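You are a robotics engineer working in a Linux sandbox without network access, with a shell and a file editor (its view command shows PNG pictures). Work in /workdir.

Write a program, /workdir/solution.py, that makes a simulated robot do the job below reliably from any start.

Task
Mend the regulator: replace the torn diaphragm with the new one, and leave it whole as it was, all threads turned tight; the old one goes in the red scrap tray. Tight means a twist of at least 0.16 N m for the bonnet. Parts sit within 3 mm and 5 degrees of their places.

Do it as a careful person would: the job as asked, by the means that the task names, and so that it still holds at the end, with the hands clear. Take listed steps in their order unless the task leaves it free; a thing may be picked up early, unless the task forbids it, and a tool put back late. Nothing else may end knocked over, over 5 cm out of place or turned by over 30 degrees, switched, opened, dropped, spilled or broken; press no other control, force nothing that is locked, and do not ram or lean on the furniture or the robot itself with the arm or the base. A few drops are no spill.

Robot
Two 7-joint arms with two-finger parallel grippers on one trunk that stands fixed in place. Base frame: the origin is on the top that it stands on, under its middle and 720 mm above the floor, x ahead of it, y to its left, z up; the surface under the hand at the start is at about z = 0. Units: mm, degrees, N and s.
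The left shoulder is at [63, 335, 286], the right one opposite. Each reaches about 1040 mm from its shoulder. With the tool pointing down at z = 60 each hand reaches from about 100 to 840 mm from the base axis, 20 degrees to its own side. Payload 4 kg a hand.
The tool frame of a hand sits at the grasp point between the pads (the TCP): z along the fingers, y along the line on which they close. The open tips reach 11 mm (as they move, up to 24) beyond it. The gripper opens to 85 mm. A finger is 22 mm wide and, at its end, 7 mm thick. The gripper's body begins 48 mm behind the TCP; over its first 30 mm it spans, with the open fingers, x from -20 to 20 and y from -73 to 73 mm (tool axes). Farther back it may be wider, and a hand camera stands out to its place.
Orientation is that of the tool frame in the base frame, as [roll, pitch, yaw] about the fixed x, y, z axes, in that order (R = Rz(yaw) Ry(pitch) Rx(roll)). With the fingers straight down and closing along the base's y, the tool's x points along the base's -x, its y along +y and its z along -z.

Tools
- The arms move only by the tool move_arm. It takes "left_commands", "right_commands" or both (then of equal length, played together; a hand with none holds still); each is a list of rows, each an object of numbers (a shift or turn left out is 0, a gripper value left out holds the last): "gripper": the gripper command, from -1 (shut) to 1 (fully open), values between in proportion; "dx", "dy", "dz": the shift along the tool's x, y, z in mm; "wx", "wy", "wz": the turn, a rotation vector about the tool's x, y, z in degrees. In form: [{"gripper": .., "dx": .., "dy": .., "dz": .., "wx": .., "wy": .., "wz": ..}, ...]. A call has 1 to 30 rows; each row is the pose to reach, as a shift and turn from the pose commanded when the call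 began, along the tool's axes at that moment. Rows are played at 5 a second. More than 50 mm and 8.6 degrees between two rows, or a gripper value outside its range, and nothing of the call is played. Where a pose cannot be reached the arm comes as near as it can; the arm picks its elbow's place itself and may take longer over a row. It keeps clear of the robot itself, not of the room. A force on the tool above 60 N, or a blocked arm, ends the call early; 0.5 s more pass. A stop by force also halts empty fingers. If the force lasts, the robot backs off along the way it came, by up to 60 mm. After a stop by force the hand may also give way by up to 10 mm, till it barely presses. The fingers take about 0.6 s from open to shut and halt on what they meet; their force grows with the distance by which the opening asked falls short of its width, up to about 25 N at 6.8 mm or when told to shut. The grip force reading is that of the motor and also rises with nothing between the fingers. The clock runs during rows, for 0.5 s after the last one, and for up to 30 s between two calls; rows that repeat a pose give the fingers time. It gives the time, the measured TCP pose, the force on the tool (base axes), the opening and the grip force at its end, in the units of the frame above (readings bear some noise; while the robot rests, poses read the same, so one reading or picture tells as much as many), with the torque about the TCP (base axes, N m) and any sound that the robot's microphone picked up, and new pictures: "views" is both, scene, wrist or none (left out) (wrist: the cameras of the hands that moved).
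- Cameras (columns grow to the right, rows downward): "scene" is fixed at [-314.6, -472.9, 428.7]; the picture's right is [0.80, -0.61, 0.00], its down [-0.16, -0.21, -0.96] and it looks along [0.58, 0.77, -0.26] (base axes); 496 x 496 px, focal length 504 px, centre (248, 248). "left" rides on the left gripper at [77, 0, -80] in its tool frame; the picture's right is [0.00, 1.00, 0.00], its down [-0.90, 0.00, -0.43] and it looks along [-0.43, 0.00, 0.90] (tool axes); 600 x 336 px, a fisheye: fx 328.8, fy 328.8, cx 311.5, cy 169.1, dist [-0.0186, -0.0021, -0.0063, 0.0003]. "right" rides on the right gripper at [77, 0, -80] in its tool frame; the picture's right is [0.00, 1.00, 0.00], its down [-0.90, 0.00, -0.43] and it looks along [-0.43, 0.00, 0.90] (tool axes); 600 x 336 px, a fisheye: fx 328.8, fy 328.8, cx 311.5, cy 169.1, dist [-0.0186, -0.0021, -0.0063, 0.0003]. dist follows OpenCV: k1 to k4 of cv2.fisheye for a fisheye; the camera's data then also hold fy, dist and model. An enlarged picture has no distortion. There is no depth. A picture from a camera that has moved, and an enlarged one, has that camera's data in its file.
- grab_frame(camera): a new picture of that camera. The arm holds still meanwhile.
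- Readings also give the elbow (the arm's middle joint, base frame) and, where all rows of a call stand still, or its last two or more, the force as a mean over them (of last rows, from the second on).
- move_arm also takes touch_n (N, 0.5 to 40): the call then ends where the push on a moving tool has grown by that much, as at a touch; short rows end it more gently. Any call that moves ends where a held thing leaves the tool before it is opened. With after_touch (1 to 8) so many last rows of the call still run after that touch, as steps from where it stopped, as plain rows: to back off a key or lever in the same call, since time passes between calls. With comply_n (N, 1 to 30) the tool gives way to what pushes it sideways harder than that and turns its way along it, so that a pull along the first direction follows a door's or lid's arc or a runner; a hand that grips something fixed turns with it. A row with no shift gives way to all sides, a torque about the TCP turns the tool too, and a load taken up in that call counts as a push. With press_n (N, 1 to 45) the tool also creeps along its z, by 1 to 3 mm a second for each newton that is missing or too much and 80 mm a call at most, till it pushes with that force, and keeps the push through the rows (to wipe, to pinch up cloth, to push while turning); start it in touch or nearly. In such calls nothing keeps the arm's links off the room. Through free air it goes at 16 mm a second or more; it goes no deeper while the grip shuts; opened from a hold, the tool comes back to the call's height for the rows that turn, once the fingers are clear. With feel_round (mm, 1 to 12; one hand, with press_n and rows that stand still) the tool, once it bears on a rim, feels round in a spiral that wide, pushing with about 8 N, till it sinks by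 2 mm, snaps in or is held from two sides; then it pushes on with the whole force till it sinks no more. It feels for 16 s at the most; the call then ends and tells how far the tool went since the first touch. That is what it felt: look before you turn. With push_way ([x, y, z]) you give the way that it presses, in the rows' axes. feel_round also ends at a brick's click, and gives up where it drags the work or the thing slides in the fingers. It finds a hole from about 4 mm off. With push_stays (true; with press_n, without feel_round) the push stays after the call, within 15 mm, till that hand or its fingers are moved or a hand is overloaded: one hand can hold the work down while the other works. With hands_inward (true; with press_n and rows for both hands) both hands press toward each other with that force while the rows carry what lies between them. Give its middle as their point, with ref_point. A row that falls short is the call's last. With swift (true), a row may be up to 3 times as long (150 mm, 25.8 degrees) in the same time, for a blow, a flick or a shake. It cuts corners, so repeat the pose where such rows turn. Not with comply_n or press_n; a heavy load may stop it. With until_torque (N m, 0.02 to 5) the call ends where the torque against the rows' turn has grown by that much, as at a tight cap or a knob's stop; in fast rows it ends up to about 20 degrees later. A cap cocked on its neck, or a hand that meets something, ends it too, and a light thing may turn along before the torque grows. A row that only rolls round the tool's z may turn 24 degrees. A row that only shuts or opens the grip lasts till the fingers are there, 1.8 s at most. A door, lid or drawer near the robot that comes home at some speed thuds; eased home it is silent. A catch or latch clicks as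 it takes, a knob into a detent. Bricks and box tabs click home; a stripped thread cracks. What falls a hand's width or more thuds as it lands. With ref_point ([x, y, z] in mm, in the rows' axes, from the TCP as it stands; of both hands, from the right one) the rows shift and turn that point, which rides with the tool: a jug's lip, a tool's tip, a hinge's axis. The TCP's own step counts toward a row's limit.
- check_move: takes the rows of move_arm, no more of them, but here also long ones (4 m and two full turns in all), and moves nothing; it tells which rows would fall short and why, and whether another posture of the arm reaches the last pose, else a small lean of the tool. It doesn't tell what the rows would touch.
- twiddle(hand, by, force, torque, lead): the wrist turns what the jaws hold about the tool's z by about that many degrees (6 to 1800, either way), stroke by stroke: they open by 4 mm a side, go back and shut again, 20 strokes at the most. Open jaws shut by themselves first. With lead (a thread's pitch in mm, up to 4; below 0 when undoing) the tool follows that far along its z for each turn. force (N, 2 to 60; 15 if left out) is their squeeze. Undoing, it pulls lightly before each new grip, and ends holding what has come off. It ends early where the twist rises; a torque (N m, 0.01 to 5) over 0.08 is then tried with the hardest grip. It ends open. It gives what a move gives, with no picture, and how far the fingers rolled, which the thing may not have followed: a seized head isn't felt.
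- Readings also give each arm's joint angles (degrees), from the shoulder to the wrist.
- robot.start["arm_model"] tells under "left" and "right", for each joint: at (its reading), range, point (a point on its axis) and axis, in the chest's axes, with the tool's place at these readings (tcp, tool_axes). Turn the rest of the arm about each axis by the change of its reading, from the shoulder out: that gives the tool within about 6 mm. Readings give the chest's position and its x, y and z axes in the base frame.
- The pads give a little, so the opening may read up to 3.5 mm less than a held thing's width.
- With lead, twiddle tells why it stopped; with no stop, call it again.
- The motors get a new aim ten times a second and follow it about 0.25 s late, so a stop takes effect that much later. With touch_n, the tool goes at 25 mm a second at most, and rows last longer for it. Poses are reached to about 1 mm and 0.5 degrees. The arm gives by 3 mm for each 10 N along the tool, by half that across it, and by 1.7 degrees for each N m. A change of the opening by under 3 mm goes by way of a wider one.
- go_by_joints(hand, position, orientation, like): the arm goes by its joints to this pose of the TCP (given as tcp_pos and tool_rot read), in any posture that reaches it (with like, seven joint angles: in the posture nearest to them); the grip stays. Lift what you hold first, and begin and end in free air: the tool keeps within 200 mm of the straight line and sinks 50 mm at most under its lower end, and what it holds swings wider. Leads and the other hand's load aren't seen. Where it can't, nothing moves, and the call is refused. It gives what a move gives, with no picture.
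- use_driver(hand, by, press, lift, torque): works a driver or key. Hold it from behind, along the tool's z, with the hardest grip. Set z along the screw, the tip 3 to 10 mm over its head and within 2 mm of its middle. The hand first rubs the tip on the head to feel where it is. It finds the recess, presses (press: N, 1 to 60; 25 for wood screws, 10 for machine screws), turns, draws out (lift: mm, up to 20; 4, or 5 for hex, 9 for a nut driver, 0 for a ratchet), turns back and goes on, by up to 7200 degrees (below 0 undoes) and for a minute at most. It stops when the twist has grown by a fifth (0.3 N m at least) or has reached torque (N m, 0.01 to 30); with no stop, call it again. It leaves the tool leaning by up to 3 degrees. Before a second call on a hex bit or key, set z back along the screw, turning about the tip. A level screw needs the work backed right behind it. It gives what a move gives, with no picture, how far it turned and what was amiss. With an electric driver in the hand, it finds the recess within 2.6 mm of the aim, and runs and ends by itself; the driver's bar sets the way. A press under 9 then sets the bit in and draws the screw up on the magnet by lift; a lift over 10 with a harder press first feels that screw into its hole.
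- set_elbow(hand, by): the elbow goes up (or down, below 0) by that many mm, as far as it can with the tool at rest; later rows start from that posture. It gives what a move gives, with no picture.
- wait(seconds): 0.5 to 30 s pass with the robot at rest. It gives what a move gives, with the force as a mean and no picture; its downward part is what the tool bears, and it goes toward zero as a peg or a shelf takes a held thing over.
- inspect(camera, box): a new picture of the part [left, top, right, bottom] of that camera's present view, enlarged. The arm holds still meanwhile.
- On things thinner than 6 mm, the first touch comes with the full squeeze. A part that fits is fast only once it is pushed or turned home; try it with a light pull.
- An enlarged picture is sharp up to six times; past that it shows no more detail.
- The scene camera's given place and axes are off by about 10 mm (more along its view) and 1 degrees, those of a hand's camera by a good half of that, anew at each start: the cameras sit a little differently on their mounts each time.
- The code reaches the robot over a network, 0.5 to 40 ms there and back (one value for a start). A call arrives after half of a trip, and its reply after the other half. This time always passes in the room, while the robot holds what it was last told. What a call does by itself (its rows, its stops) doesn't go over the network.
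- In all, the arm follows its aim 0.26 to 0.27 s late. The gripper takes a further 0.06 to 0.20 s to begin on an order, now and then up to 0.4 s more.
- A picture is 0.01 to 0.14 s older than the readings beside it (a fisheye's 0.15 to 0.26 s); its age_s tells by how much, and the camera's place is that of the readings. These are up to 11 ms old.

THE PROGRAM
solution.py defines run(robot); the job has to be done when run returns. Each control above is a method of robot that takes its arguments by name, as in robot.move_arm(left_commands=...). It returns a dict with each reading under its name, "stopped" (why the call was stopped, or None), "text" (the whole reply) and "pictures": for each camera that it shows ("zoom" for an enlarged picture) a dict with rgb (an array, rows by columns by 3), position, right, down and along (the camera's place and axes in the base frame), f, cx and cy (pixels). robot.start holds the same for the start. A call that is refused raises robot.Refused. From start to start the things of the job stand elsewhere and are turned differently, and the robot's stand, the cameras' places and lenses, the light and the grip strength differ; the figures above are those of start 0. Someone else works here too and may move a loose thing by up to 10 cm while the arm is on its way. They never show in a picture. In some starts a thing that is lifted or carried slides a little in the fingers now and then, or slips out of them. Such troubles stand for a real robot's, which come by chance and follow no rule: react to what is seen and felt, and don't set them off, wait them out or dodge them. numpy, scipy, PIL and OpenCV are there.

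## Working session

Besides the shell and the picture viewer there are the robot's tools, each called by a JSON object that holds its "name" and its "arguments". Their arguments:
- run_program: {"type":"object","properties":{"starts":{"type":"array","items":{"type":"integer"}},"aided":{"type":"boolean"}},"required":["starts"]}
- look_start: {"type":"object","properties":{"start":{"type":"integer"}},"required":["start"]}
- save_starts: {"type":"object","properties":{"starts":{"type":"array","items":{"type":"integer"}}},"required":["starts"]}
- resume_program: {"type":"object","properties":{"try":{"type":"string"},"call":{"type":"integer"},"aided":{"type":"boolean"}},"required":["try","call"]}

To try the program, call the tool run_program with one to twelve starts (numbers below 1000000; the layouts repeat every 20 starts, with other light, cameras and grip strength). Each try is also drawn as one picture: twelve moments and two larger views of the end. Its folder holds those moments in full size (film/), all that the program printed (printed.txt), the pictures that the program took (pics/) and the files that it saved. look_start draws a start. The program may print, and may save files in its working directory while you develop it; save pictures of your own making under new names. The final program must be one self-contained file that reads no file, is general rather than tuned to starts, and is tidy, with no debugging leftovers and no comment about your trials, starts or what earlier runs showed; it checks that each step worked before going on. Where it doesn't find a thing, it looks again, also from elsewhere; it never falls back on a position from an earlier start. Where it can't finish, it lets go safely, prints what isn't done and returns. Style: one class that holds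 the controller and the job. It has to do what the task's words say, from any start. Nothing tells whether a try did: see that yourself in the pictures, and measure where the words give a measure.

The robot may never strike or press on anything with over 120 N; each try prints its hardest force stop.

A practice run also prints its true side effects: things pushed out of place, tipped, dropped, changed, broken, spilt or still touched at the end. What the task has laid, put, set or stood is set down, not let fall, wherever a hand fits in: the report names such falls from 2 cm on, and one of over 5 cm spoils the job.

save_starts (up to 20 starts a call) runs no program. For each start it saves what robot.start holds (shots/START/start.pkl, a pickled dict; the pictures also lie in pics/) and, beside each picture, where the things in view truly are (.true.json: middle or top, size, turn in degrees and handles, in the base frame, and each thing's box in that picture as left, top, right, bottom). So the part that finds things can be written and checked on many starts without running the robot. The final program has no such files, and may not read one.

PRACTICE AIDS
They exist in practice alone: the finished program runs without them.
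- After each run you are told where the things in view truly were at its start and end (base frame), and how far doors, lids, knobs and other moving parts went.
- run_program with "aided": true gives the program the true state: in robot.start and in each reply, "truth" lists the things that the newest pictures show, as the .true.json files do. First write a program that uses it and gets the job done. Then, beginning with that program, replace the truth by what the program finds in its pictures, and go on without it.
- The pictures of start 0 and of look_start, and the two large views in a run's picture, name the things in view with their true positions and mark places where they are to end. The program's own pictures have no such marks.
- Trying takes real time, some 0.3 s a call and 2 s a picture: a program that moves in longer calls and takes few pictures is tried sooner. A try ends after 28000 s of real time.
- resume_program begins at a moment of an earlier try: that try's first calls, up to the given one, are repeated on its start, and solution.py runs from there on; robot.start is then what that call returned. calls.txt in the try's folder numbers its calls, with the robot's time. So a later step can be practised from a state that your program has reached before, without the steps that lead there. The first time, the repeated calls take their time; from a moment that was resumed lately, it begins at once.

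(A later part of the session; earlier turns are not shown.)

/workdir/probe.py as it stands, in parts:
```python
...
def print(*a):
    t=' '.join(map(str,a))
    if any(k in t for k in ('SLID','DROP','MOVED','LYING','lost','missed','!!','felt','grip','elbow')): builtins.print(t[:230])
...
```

```bash
cd /workdir && sed -n 830,1243p main.py
```

```text
    def let_go(self, height):
        self.relax()
        self.open_fingers(self.opening() + PLAY)
        self.hold = None
        self.rise(height)
        self.move(self.tool()[0], tilt=0, hold=2)

    def obstacles(self, part):
        """The clutter map with the other loose things where they are now."""
        clutter = self.clutter.copy()
        clutter[within(self.body, 62)] = 1
        for other in (BONNET, SPRING, NEW, TORN, TRAY):
            if other is not part:
                clutter[within(middle(other, self.poses[other.name]), other.radius + 3)] = 1
        return clutter

    def free_spot(self):
        """A bare place near the regulator, and the yaw at which the hand has most room there."""
        part, tilt = self.hold.part, self.upright_tilt()
        clutter = self.obstacles(part)
        room = cv2.distanceTransform((clutter < 0.3).astype(np.uint8), cv2.DIST_L2, 5) * CELL
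        cost = (0.3 * norm(GROUND[..., :2] - self.body, axis=-1) - np.minimum(room, 60)
                + np.maximum(0, 170 - norm(GROUND, axis=-1)) + 1000 * (room < part.radius + 6)
                + np.maximum(0, norm(GROUND[..., :2] - SHOULDER[:2], axis=-1) - 560) / 2)
        twists = TWISTS if self.hold.right_it else [15, -15] if self.hold.by_ends else [105, -105]
        options = []
        for _ in range(8):
            cell = np.unravel_index(np.argmin(cost), cost.shape)
            spot = GROUND[cell][:2]
            if cost[cell] > 500:
                break
            for yaw in easy_yaw(spot) + np.array(twists if tilt < 30 else range(-120, 121, 20)):
                point = self.station(spot, 0, yaw, tilt)
                total = cost[cell] / 5 + crowding(clutter, point, yaw, tilt, self.opening() + PLAY)
                options.append((total, spot, point, yaw))
            cost[within(spot, 35)] = 1000
        for _, spot, point, yaw in sorted(options, key=lambda option: option[0])[:40]:
            if self.reachable(point, yaw, tilt):
                return spot, yaw
        raise RuntimeError(f'there is no free place for the {part.name}')

    def best_yaw(self, point, gap):
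        """The yaw at which the hand has most room at a point over the tray."""
        clutter = self.obstacles(TRAY)
        for yaw in sorted(easy_yaw(point) + np.array(TWISTS), key=lambda yaw: crowding(clutter, point, yaw, 0, gap)):
            if self.reachable(point, yaw, 0):
                return yaw
        raise RuntimeError('the scrap tray is out of reach')

    # ------------------------------------------------------------ finding things

    def find_regulator(self, shots):
        """Find the bonnet in wide pictures, take the mat's colour beside it, and calibrate on it."""
        self.grey = np.median(np.concatenate([shot.picture['rgb'].reshape(-1, 3) for shot in shots]), axis=0)
        views = [self.view(shot) for shot in shots]
        for pose in self.candidates(BONNET, views)[:2]:
            ring = np.concatenate([pose.foot * [1, 1, 0] + np.c_[CIRCLE * r, np.zeros(len(CIRCLE))] for r in (76, 84)])
            colours = []
            for shot, view in zip(shots, views):
                for column, line in np.round(project(view, ring)).astype(int):
                    if 0 <= line < view.free.shape[0] and 0 <= column < view.free.shape[1] and view.free[line, column]:
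                        colours.append(shot.picture['rgb'][line, column])
            self.grey = np.median(colours, axis=0)
            if self.calibrate(pose.foot[:2]):
                return True
        return False

    def calibrate(self, xy):
        """Find the camera's mount and the regulator's axis from views of the bonnet from all round."""
        mark, shots = np.array([0, 0, 18.0]), []
        pose = placed([*xy, TIGHT_FOOT])
        self.mount = np.zeros(6)
        for (x, y, height), twist in CALIBRATION_POSES:
            yaw = easy_yaw(xy) + twist
            point = [*pose.foot[:2], height] + tool_axes(yaw) @ [x, y, 0]
            if not self.reachable(point, yaw, 0):
                return False
            self.move(point, yaw, hold=3)
            shots.append(self.shoot(middle(BONNET, pose), 62))
            if len(shots) == 1:
                view = self.view(shots[0])
                seen = fit_place([view], BONNET, pose, free_height=True)
                if likeness(view, BONNET, seen) < 0.7 or abs(seen.foot[2] - TIGHT_FOOT) > 30:
                    return False
                pose = fit_place([view], BONNET, pose)

        def errors(values, sightings):
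            self.mount = values[:6]
            terms = [values[:3] / 6, values[3:6] / 0.6]
            for shot, sighting in zip(shots, sightings):
                camera = self.camera(shot.picture)
                miss = camera.axes @ (np.r_[values[6:], TIGHT_FOOT] + mark - camera.position) - sighting
                far = norm(sighting)
                deep = miss @ sighting / far
                terms.append([*(miss - deep * sighting / far) / 0.2, deep / far / 0.008])
            return np.concatenate(terms)

        for _ in range(2):
            sightings = []
            for shot in shots:
                view = self.view(shot)
                ray = (pose.foot + mark - view.position) / norm(pose.foot + mark - view.position)
                ways = np.vstack([across(ray), 3 * ray])
                values = fit([view], BONNET, lambda v: placed(pose.foot + v @ ways), [4, 4, 3], rounds=3)
                sightings.append(view.axes @ (pose.foot + values @ ways + mark - view.position))
            solution = least_squares(errors, np.r_[self.mount, pose.foot[:2]], args=(sightings,), loss='soft_l1')
            self.mount, pose = solution.x[:6], placed([*solution.x[6:], TIGHT_FOOT])
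        if np.median(norm(solution.fun[6:].reshape(-1, 4), axis=1)) > 4:
            self.mount = np.zeros(6)
            return False
        self.body = pose.foot[:2]
        return True

    def candidates(self, part, views):
        """The places at which wide views from several lookouts may show the part, the likeliest first."""
        last, found = self.poses.get(part.name), []
        miss = 30 if self.body is None else 16
        points = [point for point in crossings(views, part, miss) if self.may_be_at(part, point)]
        if last:
            points.sort(key=lambda point: norm(point[:2] - last.foot[:2]))
        for point in points[:12]:
            cuts = [cut_out(view, point, part.height / 2 + part.radius + 15) for view in views]
            cuts = [cut for cut in cuts if cut and evidence(cut, part.colour)[30:90, 30:90].max() > 0]
            if len(cuts) >= 2:
                pose = fit_place(cuts, part, placed(point - 0.3 * part.height * UP), free_height=True)
                pose.score = rating(cuts, part, pose)
                known = any(norm(pose.foot - other.foot) <= 12 for other in found)
                if pose.score > 0.25 and self.may_be_at(part, pose.foot) and not known:
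                    found.append(pose)
        return sorted(found, key=lambda pose: (norm(pose.foot[:2] - last.foot[:2]) / 1000 if last else 0) - pose.score)

    def may_be_at(self, part, point):
        """Whether the part could reach to this point, resting on the table or on the regulator."""
        on_regulator = self.body is None or norm(point[:2] - self.body) < 75
        return norm(point[:2]) < 620 and -45 < point[2] < (150 if on_regulator else part.height + 25)

    def examine(self, part, point):
        """The part's pose from enlarged views of the place from three sides, or None if it isn't there."""
        views, radius = [], part.height / 2 + part.radius + 22
        for twist in (-60, 0, 60, -100, 100):
            yaw = easy_yaw(point) + twist
            outward = point[:2] + 30 * tool_axes(yaw)[:2, 0] - SHOULDER[:2]
            place = overhead(SHOULDER[:2] + outward * min(1, 640 / norm(outward)), 300)
            if len(views) < 3 and self.reachable(place, yaw, 0):
                self.rise(300)
                self.move(place, yaw, gap=85, hold=2)
                views.append(self.zoom(point, radius))
        cuts = [cut for cut in (cut_out(view, point, radius) for view in views) if cut]
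        if len(cuts) < 2:
            return None
        pose = fit_place(views, part, placed(point - part.height / 2 * UP), free_height=True)
        if rating(views, part, pose) < 0.9:
            axes = [leaning(tilt, azimuth) for tilt in (35, 100) for azimuth in range(0, 360, 60)] + [-UP]
            rough = max((fit_pose(cuts, part, middle(part, pose), axis, rounds=1) for axis in axes),
                        key=lambda tried: overlap(cuts, part, tried))
            tilted = fit_pose(views, part, middle(part, rough), rough.axis)
            if tilt_of(tilted.axis) > 8 and rating(views, part, tilted) > rating(views, part, pose) + 0.03:
                pose = tilted
        ground = lowest(part, pose)
        if rating(views, part, pose) < 0.6 or ground < -8 or (ground > 14 and norm(pose.foot[:2] - self.body) > 100):
            return None
        if ground < 3.5:
            pose.foot[2] -= ground
        return pose

    def search(self, part, views=()):
        """Look for the part from one lookout after another, and closely at all that may be it."""
        last = self.poses.get(part.name)
        near = last.foot[:2] if last else self.body
        lookouts = sorted(LOOKOUTS, key=lambda lookout: norm(lookout[0][:2] - 90 * tool_axes(lookout[1])[:2, 0] - near))
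        views, examined = list(views), []
        for number, (point, yaw) in enumerate(2 * lookouts):
            if number == len(lookouts):
                examined = []
            if number or not views:
                views.append(self.view(self.look_from(point, yaw)))
            for pose in self.candidates(part, views[-5:])[:3] if len(views) >= 3 else []:
                if part is TRAY and pose.score > 0.7:
                    return placed([*pose.foot[:2], 0])
                if part is not TRAY and all(norm(pose.foot[:2] - other) > 15 for other in examined):
                    examined.append(pose.foot[:2])
                    pose = self.examine(part, middle(part, pose))
                    if pose:
                        return pose
        raise RuntimeError(f'the {part.name} was not found')

    def locate(self, part):
        """Where the part is. A lost one is sought where it was, then all over, at last under the bonnet."""
        if part.name in self.lost:
            xy = middle(part, self.poses[part.name])[:2]
            below = middle(part, placed([*xy, part.seat if norm(xy - self.body) < 25 else 0]))
            pose = self.examine(part, below)
            try:
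                self.poses[part.name] = pose if pose and norm(middle(part, pose) - below) < 15 else self.search(part)
            except RuntimeError:
                if part is BONNET or not (self.pick(BONNET) and self.set_aside()):
                    raise
                self.poses[part.name] = self.search(part)
            self.lost.discard(part.name)
        return self.poses[part.name]

    def measure(self, part):
        """Look closely at the part; how far it is from where it was thought, or None if it isn't there."""
        old = self.poses[part.name]
        view = self.zoom(middle(part, old), part.height / 3 + part.radius + 12)
        if tilt_of(old.axis) < 1:
            new = fit_place([view], part, old)
        else:
            new = fit_pose([view], part, middle(part, old), old.axis, free_height=False)
        if likeness(view, part, new) < 0.55:
            self.lost.add(part.name)
            return None
        self.poses[part.name] = new
        self.lost.discard(part.name)
        return norm(middle(part, new) - middle(part, old))

    def seated(self, part):
        """Look whether the part sits in its seat in the body."""
        point = np.array([*self.body, part.seat + part.height + HOVER])
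        if norm(self.tool()[0] - point) > 8:
            self.rise(TRAVEL)
            self.move([*self.body, TRAVEL], easy_yaw(self.body), gap=60)
            self.move(point, hold=2)
        self.poses[part.name] = placed([*self.body, part.seat])
        off = self.measure(part)
        if off is not None and off < 2.6:
            return True
        self.lost.add(part.name)
        return False

    def look_into_tray(self):
        """Make sure of the tray's place; whether something lies in it."""
        for _ in range(2):
            pose = self.poses[TRAY.name]
            yaw = self.best_yaw(overhead(pose.foot, TRAVEL), 85)
            self.rise(TRAVEL)
            self.move(overhead(pose.foot, TRAVEL), yaw, gap=85, hold=2)
            view = cut_out(self.view(self.shoot()), middle(TRAY, pose), 100)
            pose = self.poses[TRAY.name] = fit_place([view], TRAY, pose)
            if likeness(view, TRAY, pose) > 0.5:
                return foreign_area(view, pose) > 350
            self.poses[TRAY.name] = self.search(TRAY)
        raise RuntimeError('the scrap tray is not to be seen')

    def look_from(self, point, yaw):
        self.rise(min(point[2], 330))
        self.move(point, yaw, 0, gap=85, hold=2)
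        return self.shoot()

    def shoot(self, point=None, radius=None):
        """A wide picture, or an enlarged one of what lies within the radius round the point."""
        tcp, axes = self.tool()
        if point is None:
            picture = self.robot.grab_frame(camera='right')['pictures']['right']
        else:
            turned = dict(zip(('right', 'down', 'along'), self.lens_axes @ axes.T))
            camera = self.camera({**self.lens, **turned, 'position': tcp + axes @ self.lens_place})
            size = np.array(self.lens['rgb'].shape[1::-1])
            half = np.clip(camera.f * radius / norm(point - camera.position), 40, size[1] / 2 - 1)
            pixel = np.clip(project(camera, point), half, size - half)
            box = [int(value) for value in (*(pixel - half), *(pixel + half))]
            picture = self.robot.inspect(camera='right', box=box)['pictures']['zoom']
        return Record(picture=picture, tcp=tcp, axes=axes, opening=self.opening(), point=point)

    def zoom(self, point, radius):
        return self.view(self.shoot(point, radius))

    def camera(self, picture):
        """The camera's lens and its true place for a picture."""
        axes = np.array([picture[key] for key in ('right', 'down', 'along')])
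        return Record(position=np.array(picture['position']) + self.mount[:3] @ axes,
                      axes=Rotation.from_rotvec(self.mount[3:], degrees=True).as_matrix() @ axes,
                      f=picture['f'], centre=np.array([picture['cx'], picture['cy']]),
                      dist=picture['dist'] if picture.get('model') == 'fisheye' else None)

    def view(self, shot):
        """A picture made ready for fitting: log colours relative to the mat, the fingers masked."""
        view, rgb = self.camera(shot.picture), np.asarray(shot.picture['rgb'], np.float32)
        if shot.point is not None:
            rgb = cv2.resize(rgb, None, fx=0.5, fy=0.5, interpolation=cv2.INTER_AREA)
            view.f, view.centre = view.f / 2, (view.centre - 0.5) / 2
        view.scale = view.f / (view.position[2] if shot.point is None else norm(shot.point - view.position))
        view.log = np.log((cv2.GaussianBlur(rgb, (0, 0), 0.6) / self.grey + 0.065) / 1.065).astype(np.float32)
        view.free, view.maps = np.ones(rgb.shape[:2], np.uint8), {}
        gap, tip = shot.opening / 2, tip_reach(shot.opening)
        links = [(12, [(gap - 0.5, -20), (gap + 9, -20), (gap - 0.5, tip + 1), (gap + 9, tip + 1)]),
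                 (14, [(gap + 5, -20), (gap + 24, -20), (gap + 5, tip - 8), (gap + 15, tip - 8)]),
                 (20, [(gap + 2, -48), (75, -48), (gap + 2, -14), (75, -14)])]
        for (half, corners), side in product(links, (-1, 1)):
            points = np.array([(x, side * y, z) for x in (-half, half) for y, z in corners])
            fill_hull(view.free, view, shot.tcp + points @ shot.axes.T, 0)
        return view

    # ------------------------------------------------------------ moving

    def tool(self, hand='right'):
        return (np.array(self.reading[f'{hand}_tcp_pos'], float),
                Rotation.from_euler('xyz', self.reading[f'{hand}_tool_rot'], degrees=True).as_matrix())

    def opening(self):
        return self.reading['right_opening']

    def yaw(self):
        tcp, axes = self.tool()
        return easy_yaw(tcp) + wrap(azimuth_of(axes[:, 1]) - 90 - easy_yaw(tcp))

    def tilt(self):
        axes = self.tool()[1]
        return np.degrees(np.arctan2(axes[2, 0], -axes[2, 2]))

    def play(self, rows, **options):
        """Play rows with the right hand; why they were stopped, or None."""
        self.reading = self.robot.move_arm(right_commands=rows, **options)
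        return self.reading['stopped']

    def row_to(self, point, goal_axes, gap=None):
        tcp, axes = self.tool()
        return row((point - tcp) @ axes, Rotation.from_matrix(axes.T @ goal_axes).as_rotvec(degrees=True), gap)

    def move(self, point, yaw=None, tilt=None, step=40, hold=0, gap=None, **options):
        """Go straight to a pose; a yaw or tilt that is left out stays as it is."""
        if tilt is None:
            tilt = 0 if yaw is not None or abs(self.tilt()) < 1.5 else self.tilt()
        goal = np.array([*point, self.yaw() if yaw is None else yaw, tilt])
        for _ in range(5):
            start = np.array([*self.tool()[0], self.yaw(), self.tilt()])
            way = goal - start
            skew = Rotation.from_matrix(tool_axes(*start[3:]).T @ self.tool()[1]).as_rotvec()
            count = int(np.ceil(max(1, norm(way[:3]) / step, (norm(way[3:]) + np.degrees(norm(skew))) / 7.5)))
            rows = []
            for share in np.minimum(np.arange(1, count + hold + 1) / count, 1)[:22]:
                pose = start + share * way
                axes = tool_axes(*pose[3:]) @ Rotation.from_rotvec((1 - share) * skew).as_matrix()
                rows.append(self.row_to(pose[:3], axes, gap))
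            stopped = self.play(rows, **options)
            if stopped and (options or (self.hold and not self.holding())):
                return
            if stopped and 'left the tool' not in stopped:
                raise RuntimeError(f'the arm was stopped on its way ({stopped})')
            if not stopped and len(rows) == count + hold:
                return

    def nudge(self, shift, step=10, hold=0, **options):
        """Shift the hand without turning it; why it was stopped, or None."""
        shift = np.asarray(shift, float) @ self.tool()[1]
        count = int(np.clip(np.ceil(norm(shift) / step), 1, 30 - hold))
        return self.play([row(shift * min(k, count) / count) for k in range(1, count + hold + 1)], **options)

    def settle(self, target, pose=None):
        """Creep till the TCP, or the foot of the pose that the function gives, is at the target."""
        for _ in range(6):
            error = target - (pose().foot if pose else self.tool()[0])
            if norm(error[:2]) < 0.4 and abs(error[2]) < 0.8:
                return
            if self.nudge(error * (0.85 if norm(error) > 2 else 0.6), step=4, hold=1):
                return

    def relax(self):
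        """Give way to a push or pull along the vertical."""
        force = self.reading['right_contact_force'][2]
        if abs(force) > 4:
            self.nudge([0, 0, 0.3 * (force - np.sign(force) * 2)], hold=1)

    def rise(self, height):
        tcp = self.tool()[0]
        point = overhead(tcp, height, self.yaw(), self.tilt())
        if tcp[2] < point[2] - 1:
            self.move(point)

    def open_fingers(self, gap):
        self.play([row(gap=gap)] * 2)

    def close_fingers(self):
        self.play([row(gap=0)] * 3)

    def reachable(self, point, yaw, tilt):
        """Whether the hand gets to the pose, travelling upright and tilting only over it."""
        tcp, point, axes = self.tool()[0], np.asarray(point, float), tool_axes(yaw, tilt)
        if fold(point, yaw, tilt) < ARM_FOLD:
            return False
        above = overhead(point, max(point[2], TRAVEL))
        halfway = (overhead(tcp, max(tcp[2], TRAVEL)) + above) / 2
        rows = [self.row_to(halfway, tool_axes((self.yaw() + yaw) / 2)), self.row_to(above, tool_axes(yaw)),
                self.row_to(overhead(point, point[2] + 80, yaw, tilt), axes) if tilt else self.row_to(point, axes),
                self.row_to(point, axes)]
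        return 'every row is in reach' in self.robot.check_move(right_commands=rows)['text']

    def park_left_hand(self):
        """Lift the idle hand and take it out of the other's way."""
        for goal in ([*self.tool('left')[0][:2], LEFT_PARK[2]], LEFT_PARK):
            tcp, axes = self.tool('left')
            count = int(np.clip(np.ceil(norm(goal - tcp) / 40), 1, 30))
            rows = [row((goal - tcp) @ axes * k / count) for k in range(1, count + 1)]
            self.reading = self.robot.move_arm(left_commands=rows)
            if self.reading['stopped']:
                raise RuntimeError('the left arm could not be moved out of the way')

    def withdraw(self):
        """Set down what is still held, open the fingers and lift the hand clear."""
        try:
            if self.holding():
                self.move(self.tool()[0], tilt=0, touch_n=3)
            if self.holding():
                self.lower(self.held_height() + 8)
            self.relax()
            self.open_fingers(min(85, self.opening() + PLAY))
            self.hold = None
            self.rise(300)
        except (RuntimeError, self.robot.Refused) as trouble:
            print(f'The hand could not be drawn back: {trouble}.')


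def run(robot):
    RegulatorJob(robot).run()
```

```bash
cd /workdir && cp main.py main_v25.py && python - <<'E'
s=open('main.py').read()
old="""            except (RuntimeError, self.robot.Refused) as trouble:
                print(f'Stopped: {trouble}. Not done: '"""
new="""            except Exception as trouble:
                print(f'Stopped: {trouble}. Not done: '"""
assert s.count(old)==1
s=s.replace(old,new)
open('main.py','w').write(s)
E
cp main.py solution.py && python -m py_compile solution.py && grep -n "truth\|open(\|pickle\|imwrite\|save" solution.py; python -m pyflakes solution.py 2>/dev/null; diff main_v25.py solution.py
```

```text
421c421
<             except (RuntimeError, self.robot.Refused) as trouble:
---
>             except Exception as trouble:
```

{"name": "run_program", "arguments": {"starts": [100,101,102,103,104,105,106,107,108,109], "aided": false}}

```text
start 100: the program ran to its end; ended at 490 s after 357 calls; force stops 0; side effects: none; picture: runs/026_start100/film.png
truly, at the start (base frame, mm): diaphragm middle [77.0, 70.0, 11.0], turned -137.0 degrees; bonnet middle [295.0, 65.0, 88.0], turned -90.0 degrees; red scrap tray top [320.0, 230.0, 4.0], turned -90.0 degrees; regulator leaflet middle [593.0, 140.0, 133.0], turned -92.0 degrees; scrap tray middle [320.0, 230.0, 12.0], turned -90.0 degrees; pulse sensor middle [230.0, -230.0, 28.0], turned -90.0 degrees; dust cap middle [595.0, 600.0, 355.0], turned 0.0 degrees
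truly, at the end (base frame, mm): diaphragm middle [295.0, 65.0, 69.0], turned -135.0 degrees; bonnet middle [295.0, 65.0, 88.0], turned 40.0 degrees; torn diaphragm middle [321.0, 232.0, 15.0], turned -85.0 degrees; red scrap tray top [320.0, 230.0, 4.0], turned -90.0 degrees; scrap tray middle [320.0, 230.0, 12.0], turned -90.0 degrees; dust cap middle [595.0, 600.0, 355.0], turned 0.0 degrees; regulator leaflet middle [593.0, 140.0, 133.0], turned -92.0 degrees; pulse sensor middle [230.0, -230.0, 28.0], turned -90.0 degrees
The bonnet was tightened with 0.28 N m.
The regulator is mended.

start 101: the program ran to its end; ended at 465 s after 345 calls; force stops 0; side effects: none; picture: runs/026_start101/film.png
truly, at the start (base frame, mm): diaphragm middle [362.0, 86.0, 11.0], turned 114.0 degrees; bonnet middle [295.0, 65.0, 88.0], turned -90.0 degrees; red scrap tray top [320.0, 230.0, 4.0], turned -90.0 degrees; dust cap middle [595.0, 600.0, 355.0], turned 0.0 degrees; gas meter middle [660.0, 585.0, 220.0], turned 0.0 degrees; dust cap middle [725.0, 600.0, 355.0], turned 0.0 degrees; regulator leaflet middle [566.0, 82.0, 133.0], turned -89.0 degrees; pulse sensor middle [230.0, -230.0, 28.0], turned -90.0 degrees; scrap tray middle [320.0, 230.0, 12.0], turned -90.0 degrees
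truly, at the end (base frame, mm): diaphragm middle [295.0, 65.0, 69.0], turned 150.0 degrees; bonnet middle [295.0, 65.0, 88.0], turned 34.0 degrees; torn diaphragm middle [321.0, 231.0, 15.0], turned -84.0 degrees; red scrap tray top [320.0, 230.0, 4.0], turned -90.0 degrees; scrap tray middle [320.0, 230.0, 12.0], turned -90.0 degrees; regulator leaflet middle [566.0, 82.0, 133.0], turned -89.0 degrees; dust cap middle [595.0, 600.0, 355.0], turned 0.0 degrees; pulse sensor middle [230.0, -230.0, 28.0], turned -90.0 degrees
The bonnet was tightened with 0.30 N m.
The regulator is mended.

start 102: the program ran to its end; ended at 437 s after 298 calls; force stops 0; side effects: none; picture: runs/026_start102/film.png
truly, at the start (base frame, mm): diaphragm middle [208.0, 169.0, 11.0], turned 81.0 degrees; bonnet middle [215.0, 55.0, 88.0], turned 180.0 degrees; red scrap tray top [380.0, 30.0, 4.0], turned -180.0 degrees; scrap tray middle [380.0, 30.0, 12.0], turned -180.0 degrees; regulator leaflet middle [155.0, -163.0, 133.0], turned -180.0 degrees; yellow hose middle [610.0, 307.0, 4.0]; yellow hose plug middle [582.0, 206.0, 8.0], turned -180.0 degrees; dust cap middle [750.0, -245.0, 355.0], turned -90.0 degrees
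truly, at the end (base frame, mm): diaphragm middle [208.0, 169.0, 11.0], turned 81.0 degrees; range spring middle [159.0, 303.0, 10.0], turned 174.0 degrees; bonnet middle [290.0, 156.0, 37.0], turned -69.0 degrees; torn diaphragm middle [215.0, 55.0, 69.0], turned 180.0 degrees; red scrap tray top [380.0, 30.0, 4.0], turned -180.0 degrees; regulator leaflet middle [155.0, -163.0, 133.0], turned -180.0 degrees; scrap tray middle [380.0, 30.0, 12.0], turned -180.0 degrees
Stopped: the spring was not found. Not done: take the spring out; put the torn diaphragm in the scrap tray; fit the new diaphragm, the spring and the bonnet; tighten the bonnet.

start 103: the program ran to its end; ended at 556 s after 411 calls; force stops 0; side effects: none; picture: runs/026_start103/film.png
truly, at the start (base frame, mm): diaphragm middle [224.0, 46.0, 11.0], turned -174.0 degrees; bonnet middle [295.0, 115.0, 88.0], turned -90.0 degrees; red scrap tray top [320.0, 280.0, 4.0], turned -90.0 degrees; regulator leaflet middle [540.0, 197.0, 133.0], turned -94.0 degrees; pulse sensor middle [230.0, -180.0, 28.0], turned -90.0 degrees; gas meter middle [660.0, 635.0, 220.0], turned 0.0 degrees; scrap tray middle [320.0, 280.0, 12.0], turned -90.0 degrees
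truly, at the end (base frame, mm): diaphragm middle [295.0, 115.0, 69.0], turned -174.0 degrees; bonnet middle [295.0, 115.0, 88.0], turned 30.0 degrees; torn diaphragm middle [320.0, 284.0, 15.0], turned -81.0 degrees; red scrap tray top [320.0, 280.0, 4.0], turned -90.0 degrees; regulator leaflet middle [540.0, 197.0, 133.0], turned -94.0 degrees; scrap tray middle [320.0, 280.0, 12.0], turned -90.0 degrees; pulse sensor middle [230.0, -180.0, 28.0], turned -90.0 degrees
The bonnet was tightened with 0.29 N m.
The regulator is mended.

start 104: the program ran to its end; ended at 315 s after 238 calls; force stops 0; side effects: none; picture: runs/026_start104/film.png
truly, at the start (base frame, mm): diaphragm middle [87.0, -29.0, 11.0], turned 158.0 degrees; bonnet middle [245.0, 165.0, 88.0], turned -90.0 degrees; red scrap tray top [270.0, 330.0, 4.0], turned -90.0 degrees; dust cap middle [545.0, 700.0, 355.0], turned 0.0 degrees; regulator leaflet middle [538.0, 181.0, 133.0], turned -90.0 degrees; gas meter middle [610.0, 685.0, 220.0], turned 0.0 degrees; dust cap middle [675.0, 700.0, 355.0], turned 0.0 degrees; pulse sensor middle [180.0, -130.0, 28.0], turned -90.0 degrees; scrap tray middle [270.0, 330.0, 12.0], turned -90.0 degrees; turbine meter leaflet middle [534.0, -350.0, 133.0], turned -90.0 degrees
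truly, at the end (base frame, mm): poppet middle [245.0, 165.0, 47.0], turned -90.0 degrees; diaphragm middle [10.0, -79.0, 11.0], turned 171.0 degrees; range spring middle [276.0, 44.0, 20.0], turned -70.0 degrees; bonnet middle [131.0, 131.0, 37.0], turned 43.0 degrees; torn diaphragm middle [272.0, 331.0, 15.0], turned -57.0 degrees; red scrap tray top [270.0, 330.0, 4.0], turned -90.0 degrees; pulse sensor middle [180.0, -130.0, 28.0], turned -90.0 degrees; dust cap middle [545.0, 700.0, 355.0], turned 0.0 degrees; rotor middle [185.0, -360.0, 7.0], turned -70.0 degrees
Stopped: the new diaphragm is out of reach. Not done: fit the new diaphragm, the spring and the bonnet; tighten the bonnet.

start 105: the program ran to its end; ended at 511 s after 383 calls; force stops 0; side effects: none; picture: runs/026_start105/film.png
truly, at the start (base frame, mm): diaphragm middle [160.0, -12.0, 11.0], turned -180.0 degrees; bonnet middle [295.0, 65.0, 88.0], turned -90.0 degrees; red scrap tray top [320.0, 230.0, 4.0], turned -90.0 degrees; scrap tray middle [320.0, 230.0, 12.0], turned -90.0 degrees; regulator leaflet middle [553.0, 111.0, 133.0], turned -74.0 degrees; dust cap middle [595.0, 600.0, 355.0], turned 0.0 degrees; yellow hose plug middle [144.0, 432.0, 8.0], turned -90.0 degrees
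truly, at the end (base frame, mm): diaphragm middle [294.0, 65.0, 69.0], turned -164.0 degrees; bonnet middle [295.0, 65.0, 88.0], turned 37.0 degrees; torn diaphragm middle [320.0, 232.0, 15.0], turned -85.0 degrees; red scrap tray top [320.0, 230.0, 4.0], turned -90.0 degrees; regulator leaflet middle [553.0, 111.0, 133.0], turned -74.0 degrees; scrap tray middle [320.0, 230.0, 12.0], turned -90.0 degrees; dust cap middle [595.0, 600.0, 355.0], turned 0.0 degrees; pulse sensor middle [230.0, -230.0, 28.0], turned -90.0 degrees
The bonnet was tightened with 0.29 N m.
The regulator is mended.

start 106: the program ran to its end; ended at 511 s after 377 calls; force stops 0; side effects: none; picture: runs/026_start106/film.png
truly, at the start (base frame, mm): diaphragm middle [181.0, 10.0, 11.0], turned 87.0 degrees; bonnet middle [295.0, 65.0, 88.0], turned -90.0 degrees; red scrap tray top [320.0, 230.0, 4.0], turned -90.0 degrees; regulator leaflet middle [547.0, 43.0, 133.0], turned -74.0 degrees; scrap tray middle [320.0, 230.0, 12.0], turned -90.0 degrees; pulse sensor middle [230.0, -230.0, 28.0], turned -90.0 degrees; dust cap middle [595.0, 600.0, 355.0], turned 0.0 degrees
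truly, at the end (base frame, mm): diaphragm middle [295.0, 65.0, 69.0], turned 76.0 degrees; bonnet middle [295.0, 65.0, 88.0], turned 34.0 degrees; torn diaphragm middle [320.0, 232.0, 15.0], turned -84.0 degrees; red scrap tray top [320.0, 230.0, 4.0], turned -90.0 degrees; regulator leaflet middle [547.0, 43.0, 133.0], turned -74.0 degrees; scrap tray middle [320.0, 230.0, 12.0], turned -90.0 degrees; dust cap middle [595.0, 600.0, 355.0], turned 0.0 degrees; pulse sensor middle [230.0, -230.0, 28.0], turned -90.0 degrees
The bonnet was tightened with 0.28 N m.
The regulator is mended.

start 107: the program ran to its end; ended at 580 s after 434 calls; force stops 0; side effects: none; picture: runs/026_start107/film.png
truly, at the start (base frame, mm): diaphragm middle [233.0, -138.0, 11.0], turned -175.0 degrees; bonnet middle [295.0, 65.0, 88.0], turned -90.0 degrees; red scrap tray top [320.0, 230.0, 4.0], turned -90.0 degrees; scrap tray middle [320.0, 230.0, 12.0], turned -90.0 degrees; regulator leaflet middle [611.0, 29.0, 133.0], turned -93.0 degrees; dust cap middle [595.0, 600.0, 355.0], turned 0.0 degrees; pulse sensor middle [230.0, -230.0, 28.0], turned -90.0 degrees
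truly, at the end (base frame, mm): diaphragm middle [295.0, 65.0, 69.0], turned -165.0 degrees; bonnet middle [295.0, 65.0, 88.0], turned 30.0 degrees; torn diaphragm middle [321.0, 231.0, 15.0], turned -84.0 degrees; red scrap tray top [320.0, 230.0, 4.0], turned -90.0 degrees; scrap tray middle [320.0, 230.0, 12.0], turned -90.0 degrees; dust cap middle [595.0, 600.0, 355.0], turned 0.0 degrees; regulator leaflet middle [611.0, 29.0, 133.0], turned -93.0 degrees; pulse sensor middle [230.0, -230.0, 28.0], turned -90.0 degrees
The bonnet was tightened with 0.27 N m.
The regulator is mended.

start 108: the program ran to its end; ended at 510 s after 371 calls; force stops 0; side effects: none; picture: runs/026_start108/film.png
truly, at the start (base frame, mm): diaphragm middle [79.0, -19.0, 11.0], turned 89.0 degrees; bonnet middle [245.0, 115.0, 88.0], turned -90.0 degrees; red scrap tray top [270.0, 280.0, 4.0], turned -90.0 degrees; dust cap middle [545.0, 650.0, 355.0], turned 0.0 degrees; regulator leaflet middle [481.0, 189.0, 133.0], turned -82.0 degrees; gas meter middle [610.0, 635.0, 220.0], turned 0.0 degrees; dust cap middle [675.0, 650.0, 355.0], turned 0.0 degrees; pulse sensor middle [180.0, -180.0, 28.0], turned -90.0 degrees; scrap tray middle [270.0, 280.0, 12.0], turned -90.0 degrees
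truly, at the end (base frame, mm): diaphragm middle [245.0, 114.0, 69.0], turned 160.0 degrees; bonnet middle [245.0, 115.0, 88.0], turned 19.0 degrees; torn diaphragm middle [270.0, 281.0, 15.0], turned -87.0 degrees; red scrap tray top [270.0, 280.0, 4.0], turned -90.0 degrees; dust cap middle [545.0, 650.0, 355.0], turned 0.0 degrees; regulator leaflet middle [481.0, 189.0, 133.0], turned -82.0 degrees; scrap tray middle [270.0, 280.0, 12.0], turned -90.0 degrees; pulse sensor middle [180.0, -180.0, 28.0], turned -90.0 degrees; dust cap middle [675.0, 650.0, 355.0], turned 0.0 degrees
The bonnet was tightened with 0.30 N m.
The regulator is mended.

start 109: the program ran to its end; ended at 484 s after 351 calls; force stops 0; side effects: none; picture: runs/026_start109/film.png
truly, at the start (base frame, mm): diaphragm middle [288.0, -120.0, 11.0], turned -61.0 degrees; bonnet middle [245.0, 65.0, 88.0], turned -90.0 degrees; red scrap tray top [270.0, 230.0, 4.0], turned -90.0 degrees; dust cap middle [545.0, 600.0, 355.0], turned 0.0 degrees; regulator leaflet middle [482.0, 97.0, 133.0], turned -80.0 degrees; gas meter middle [610.0, 585.0, 220.0], turned 0.0 degrees; dust cap middle [675.0, 600.0, 355.0], turned 0.0 degrees; pulse sensor middle [180.0, -230.0, 28.0], turned -90.0 degrees; turbine meter leaflet middle [534.0, -450.0, 133.0], turned -90.0 degrees; scrap tray middle [270.0, 230.0, 12.0], turned -90.0 degrees
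truly, at the end (base frame, mm): diaphragm middle [245.0, 65.0, 69.0], turned -9.0 degrees; bonnet middle [245.0, 65.0, 88.0], turned 35.0 degrees; torn diaphragm middle [270.0, 231.0, 15.0], turned -85.0 degrees; red scrap tray top [270.0, 230.0, 4.0], turned -90.0 degrees; dust cap middle [545.0, 600.0, 355.0], turned 0.0 degrees; regulator leaflet middle [482.0, 97.0, 133.0], turned -80.0 degrees; scrap tray middle [270.0, 230.0, 12.0], turned -90.0 degrees; pulse sensor middle [180.0, -230.0, 28.0], turned -90.0 degrees; dust cap middle [675.0, 600.0, 355.0], turned 0.0 degrees; gas meter middle [610.0, 585.0, 220.0], turned 0.0 degrees
The bonnet was tightened with 0.28 N m.
The regulator is mended.
```

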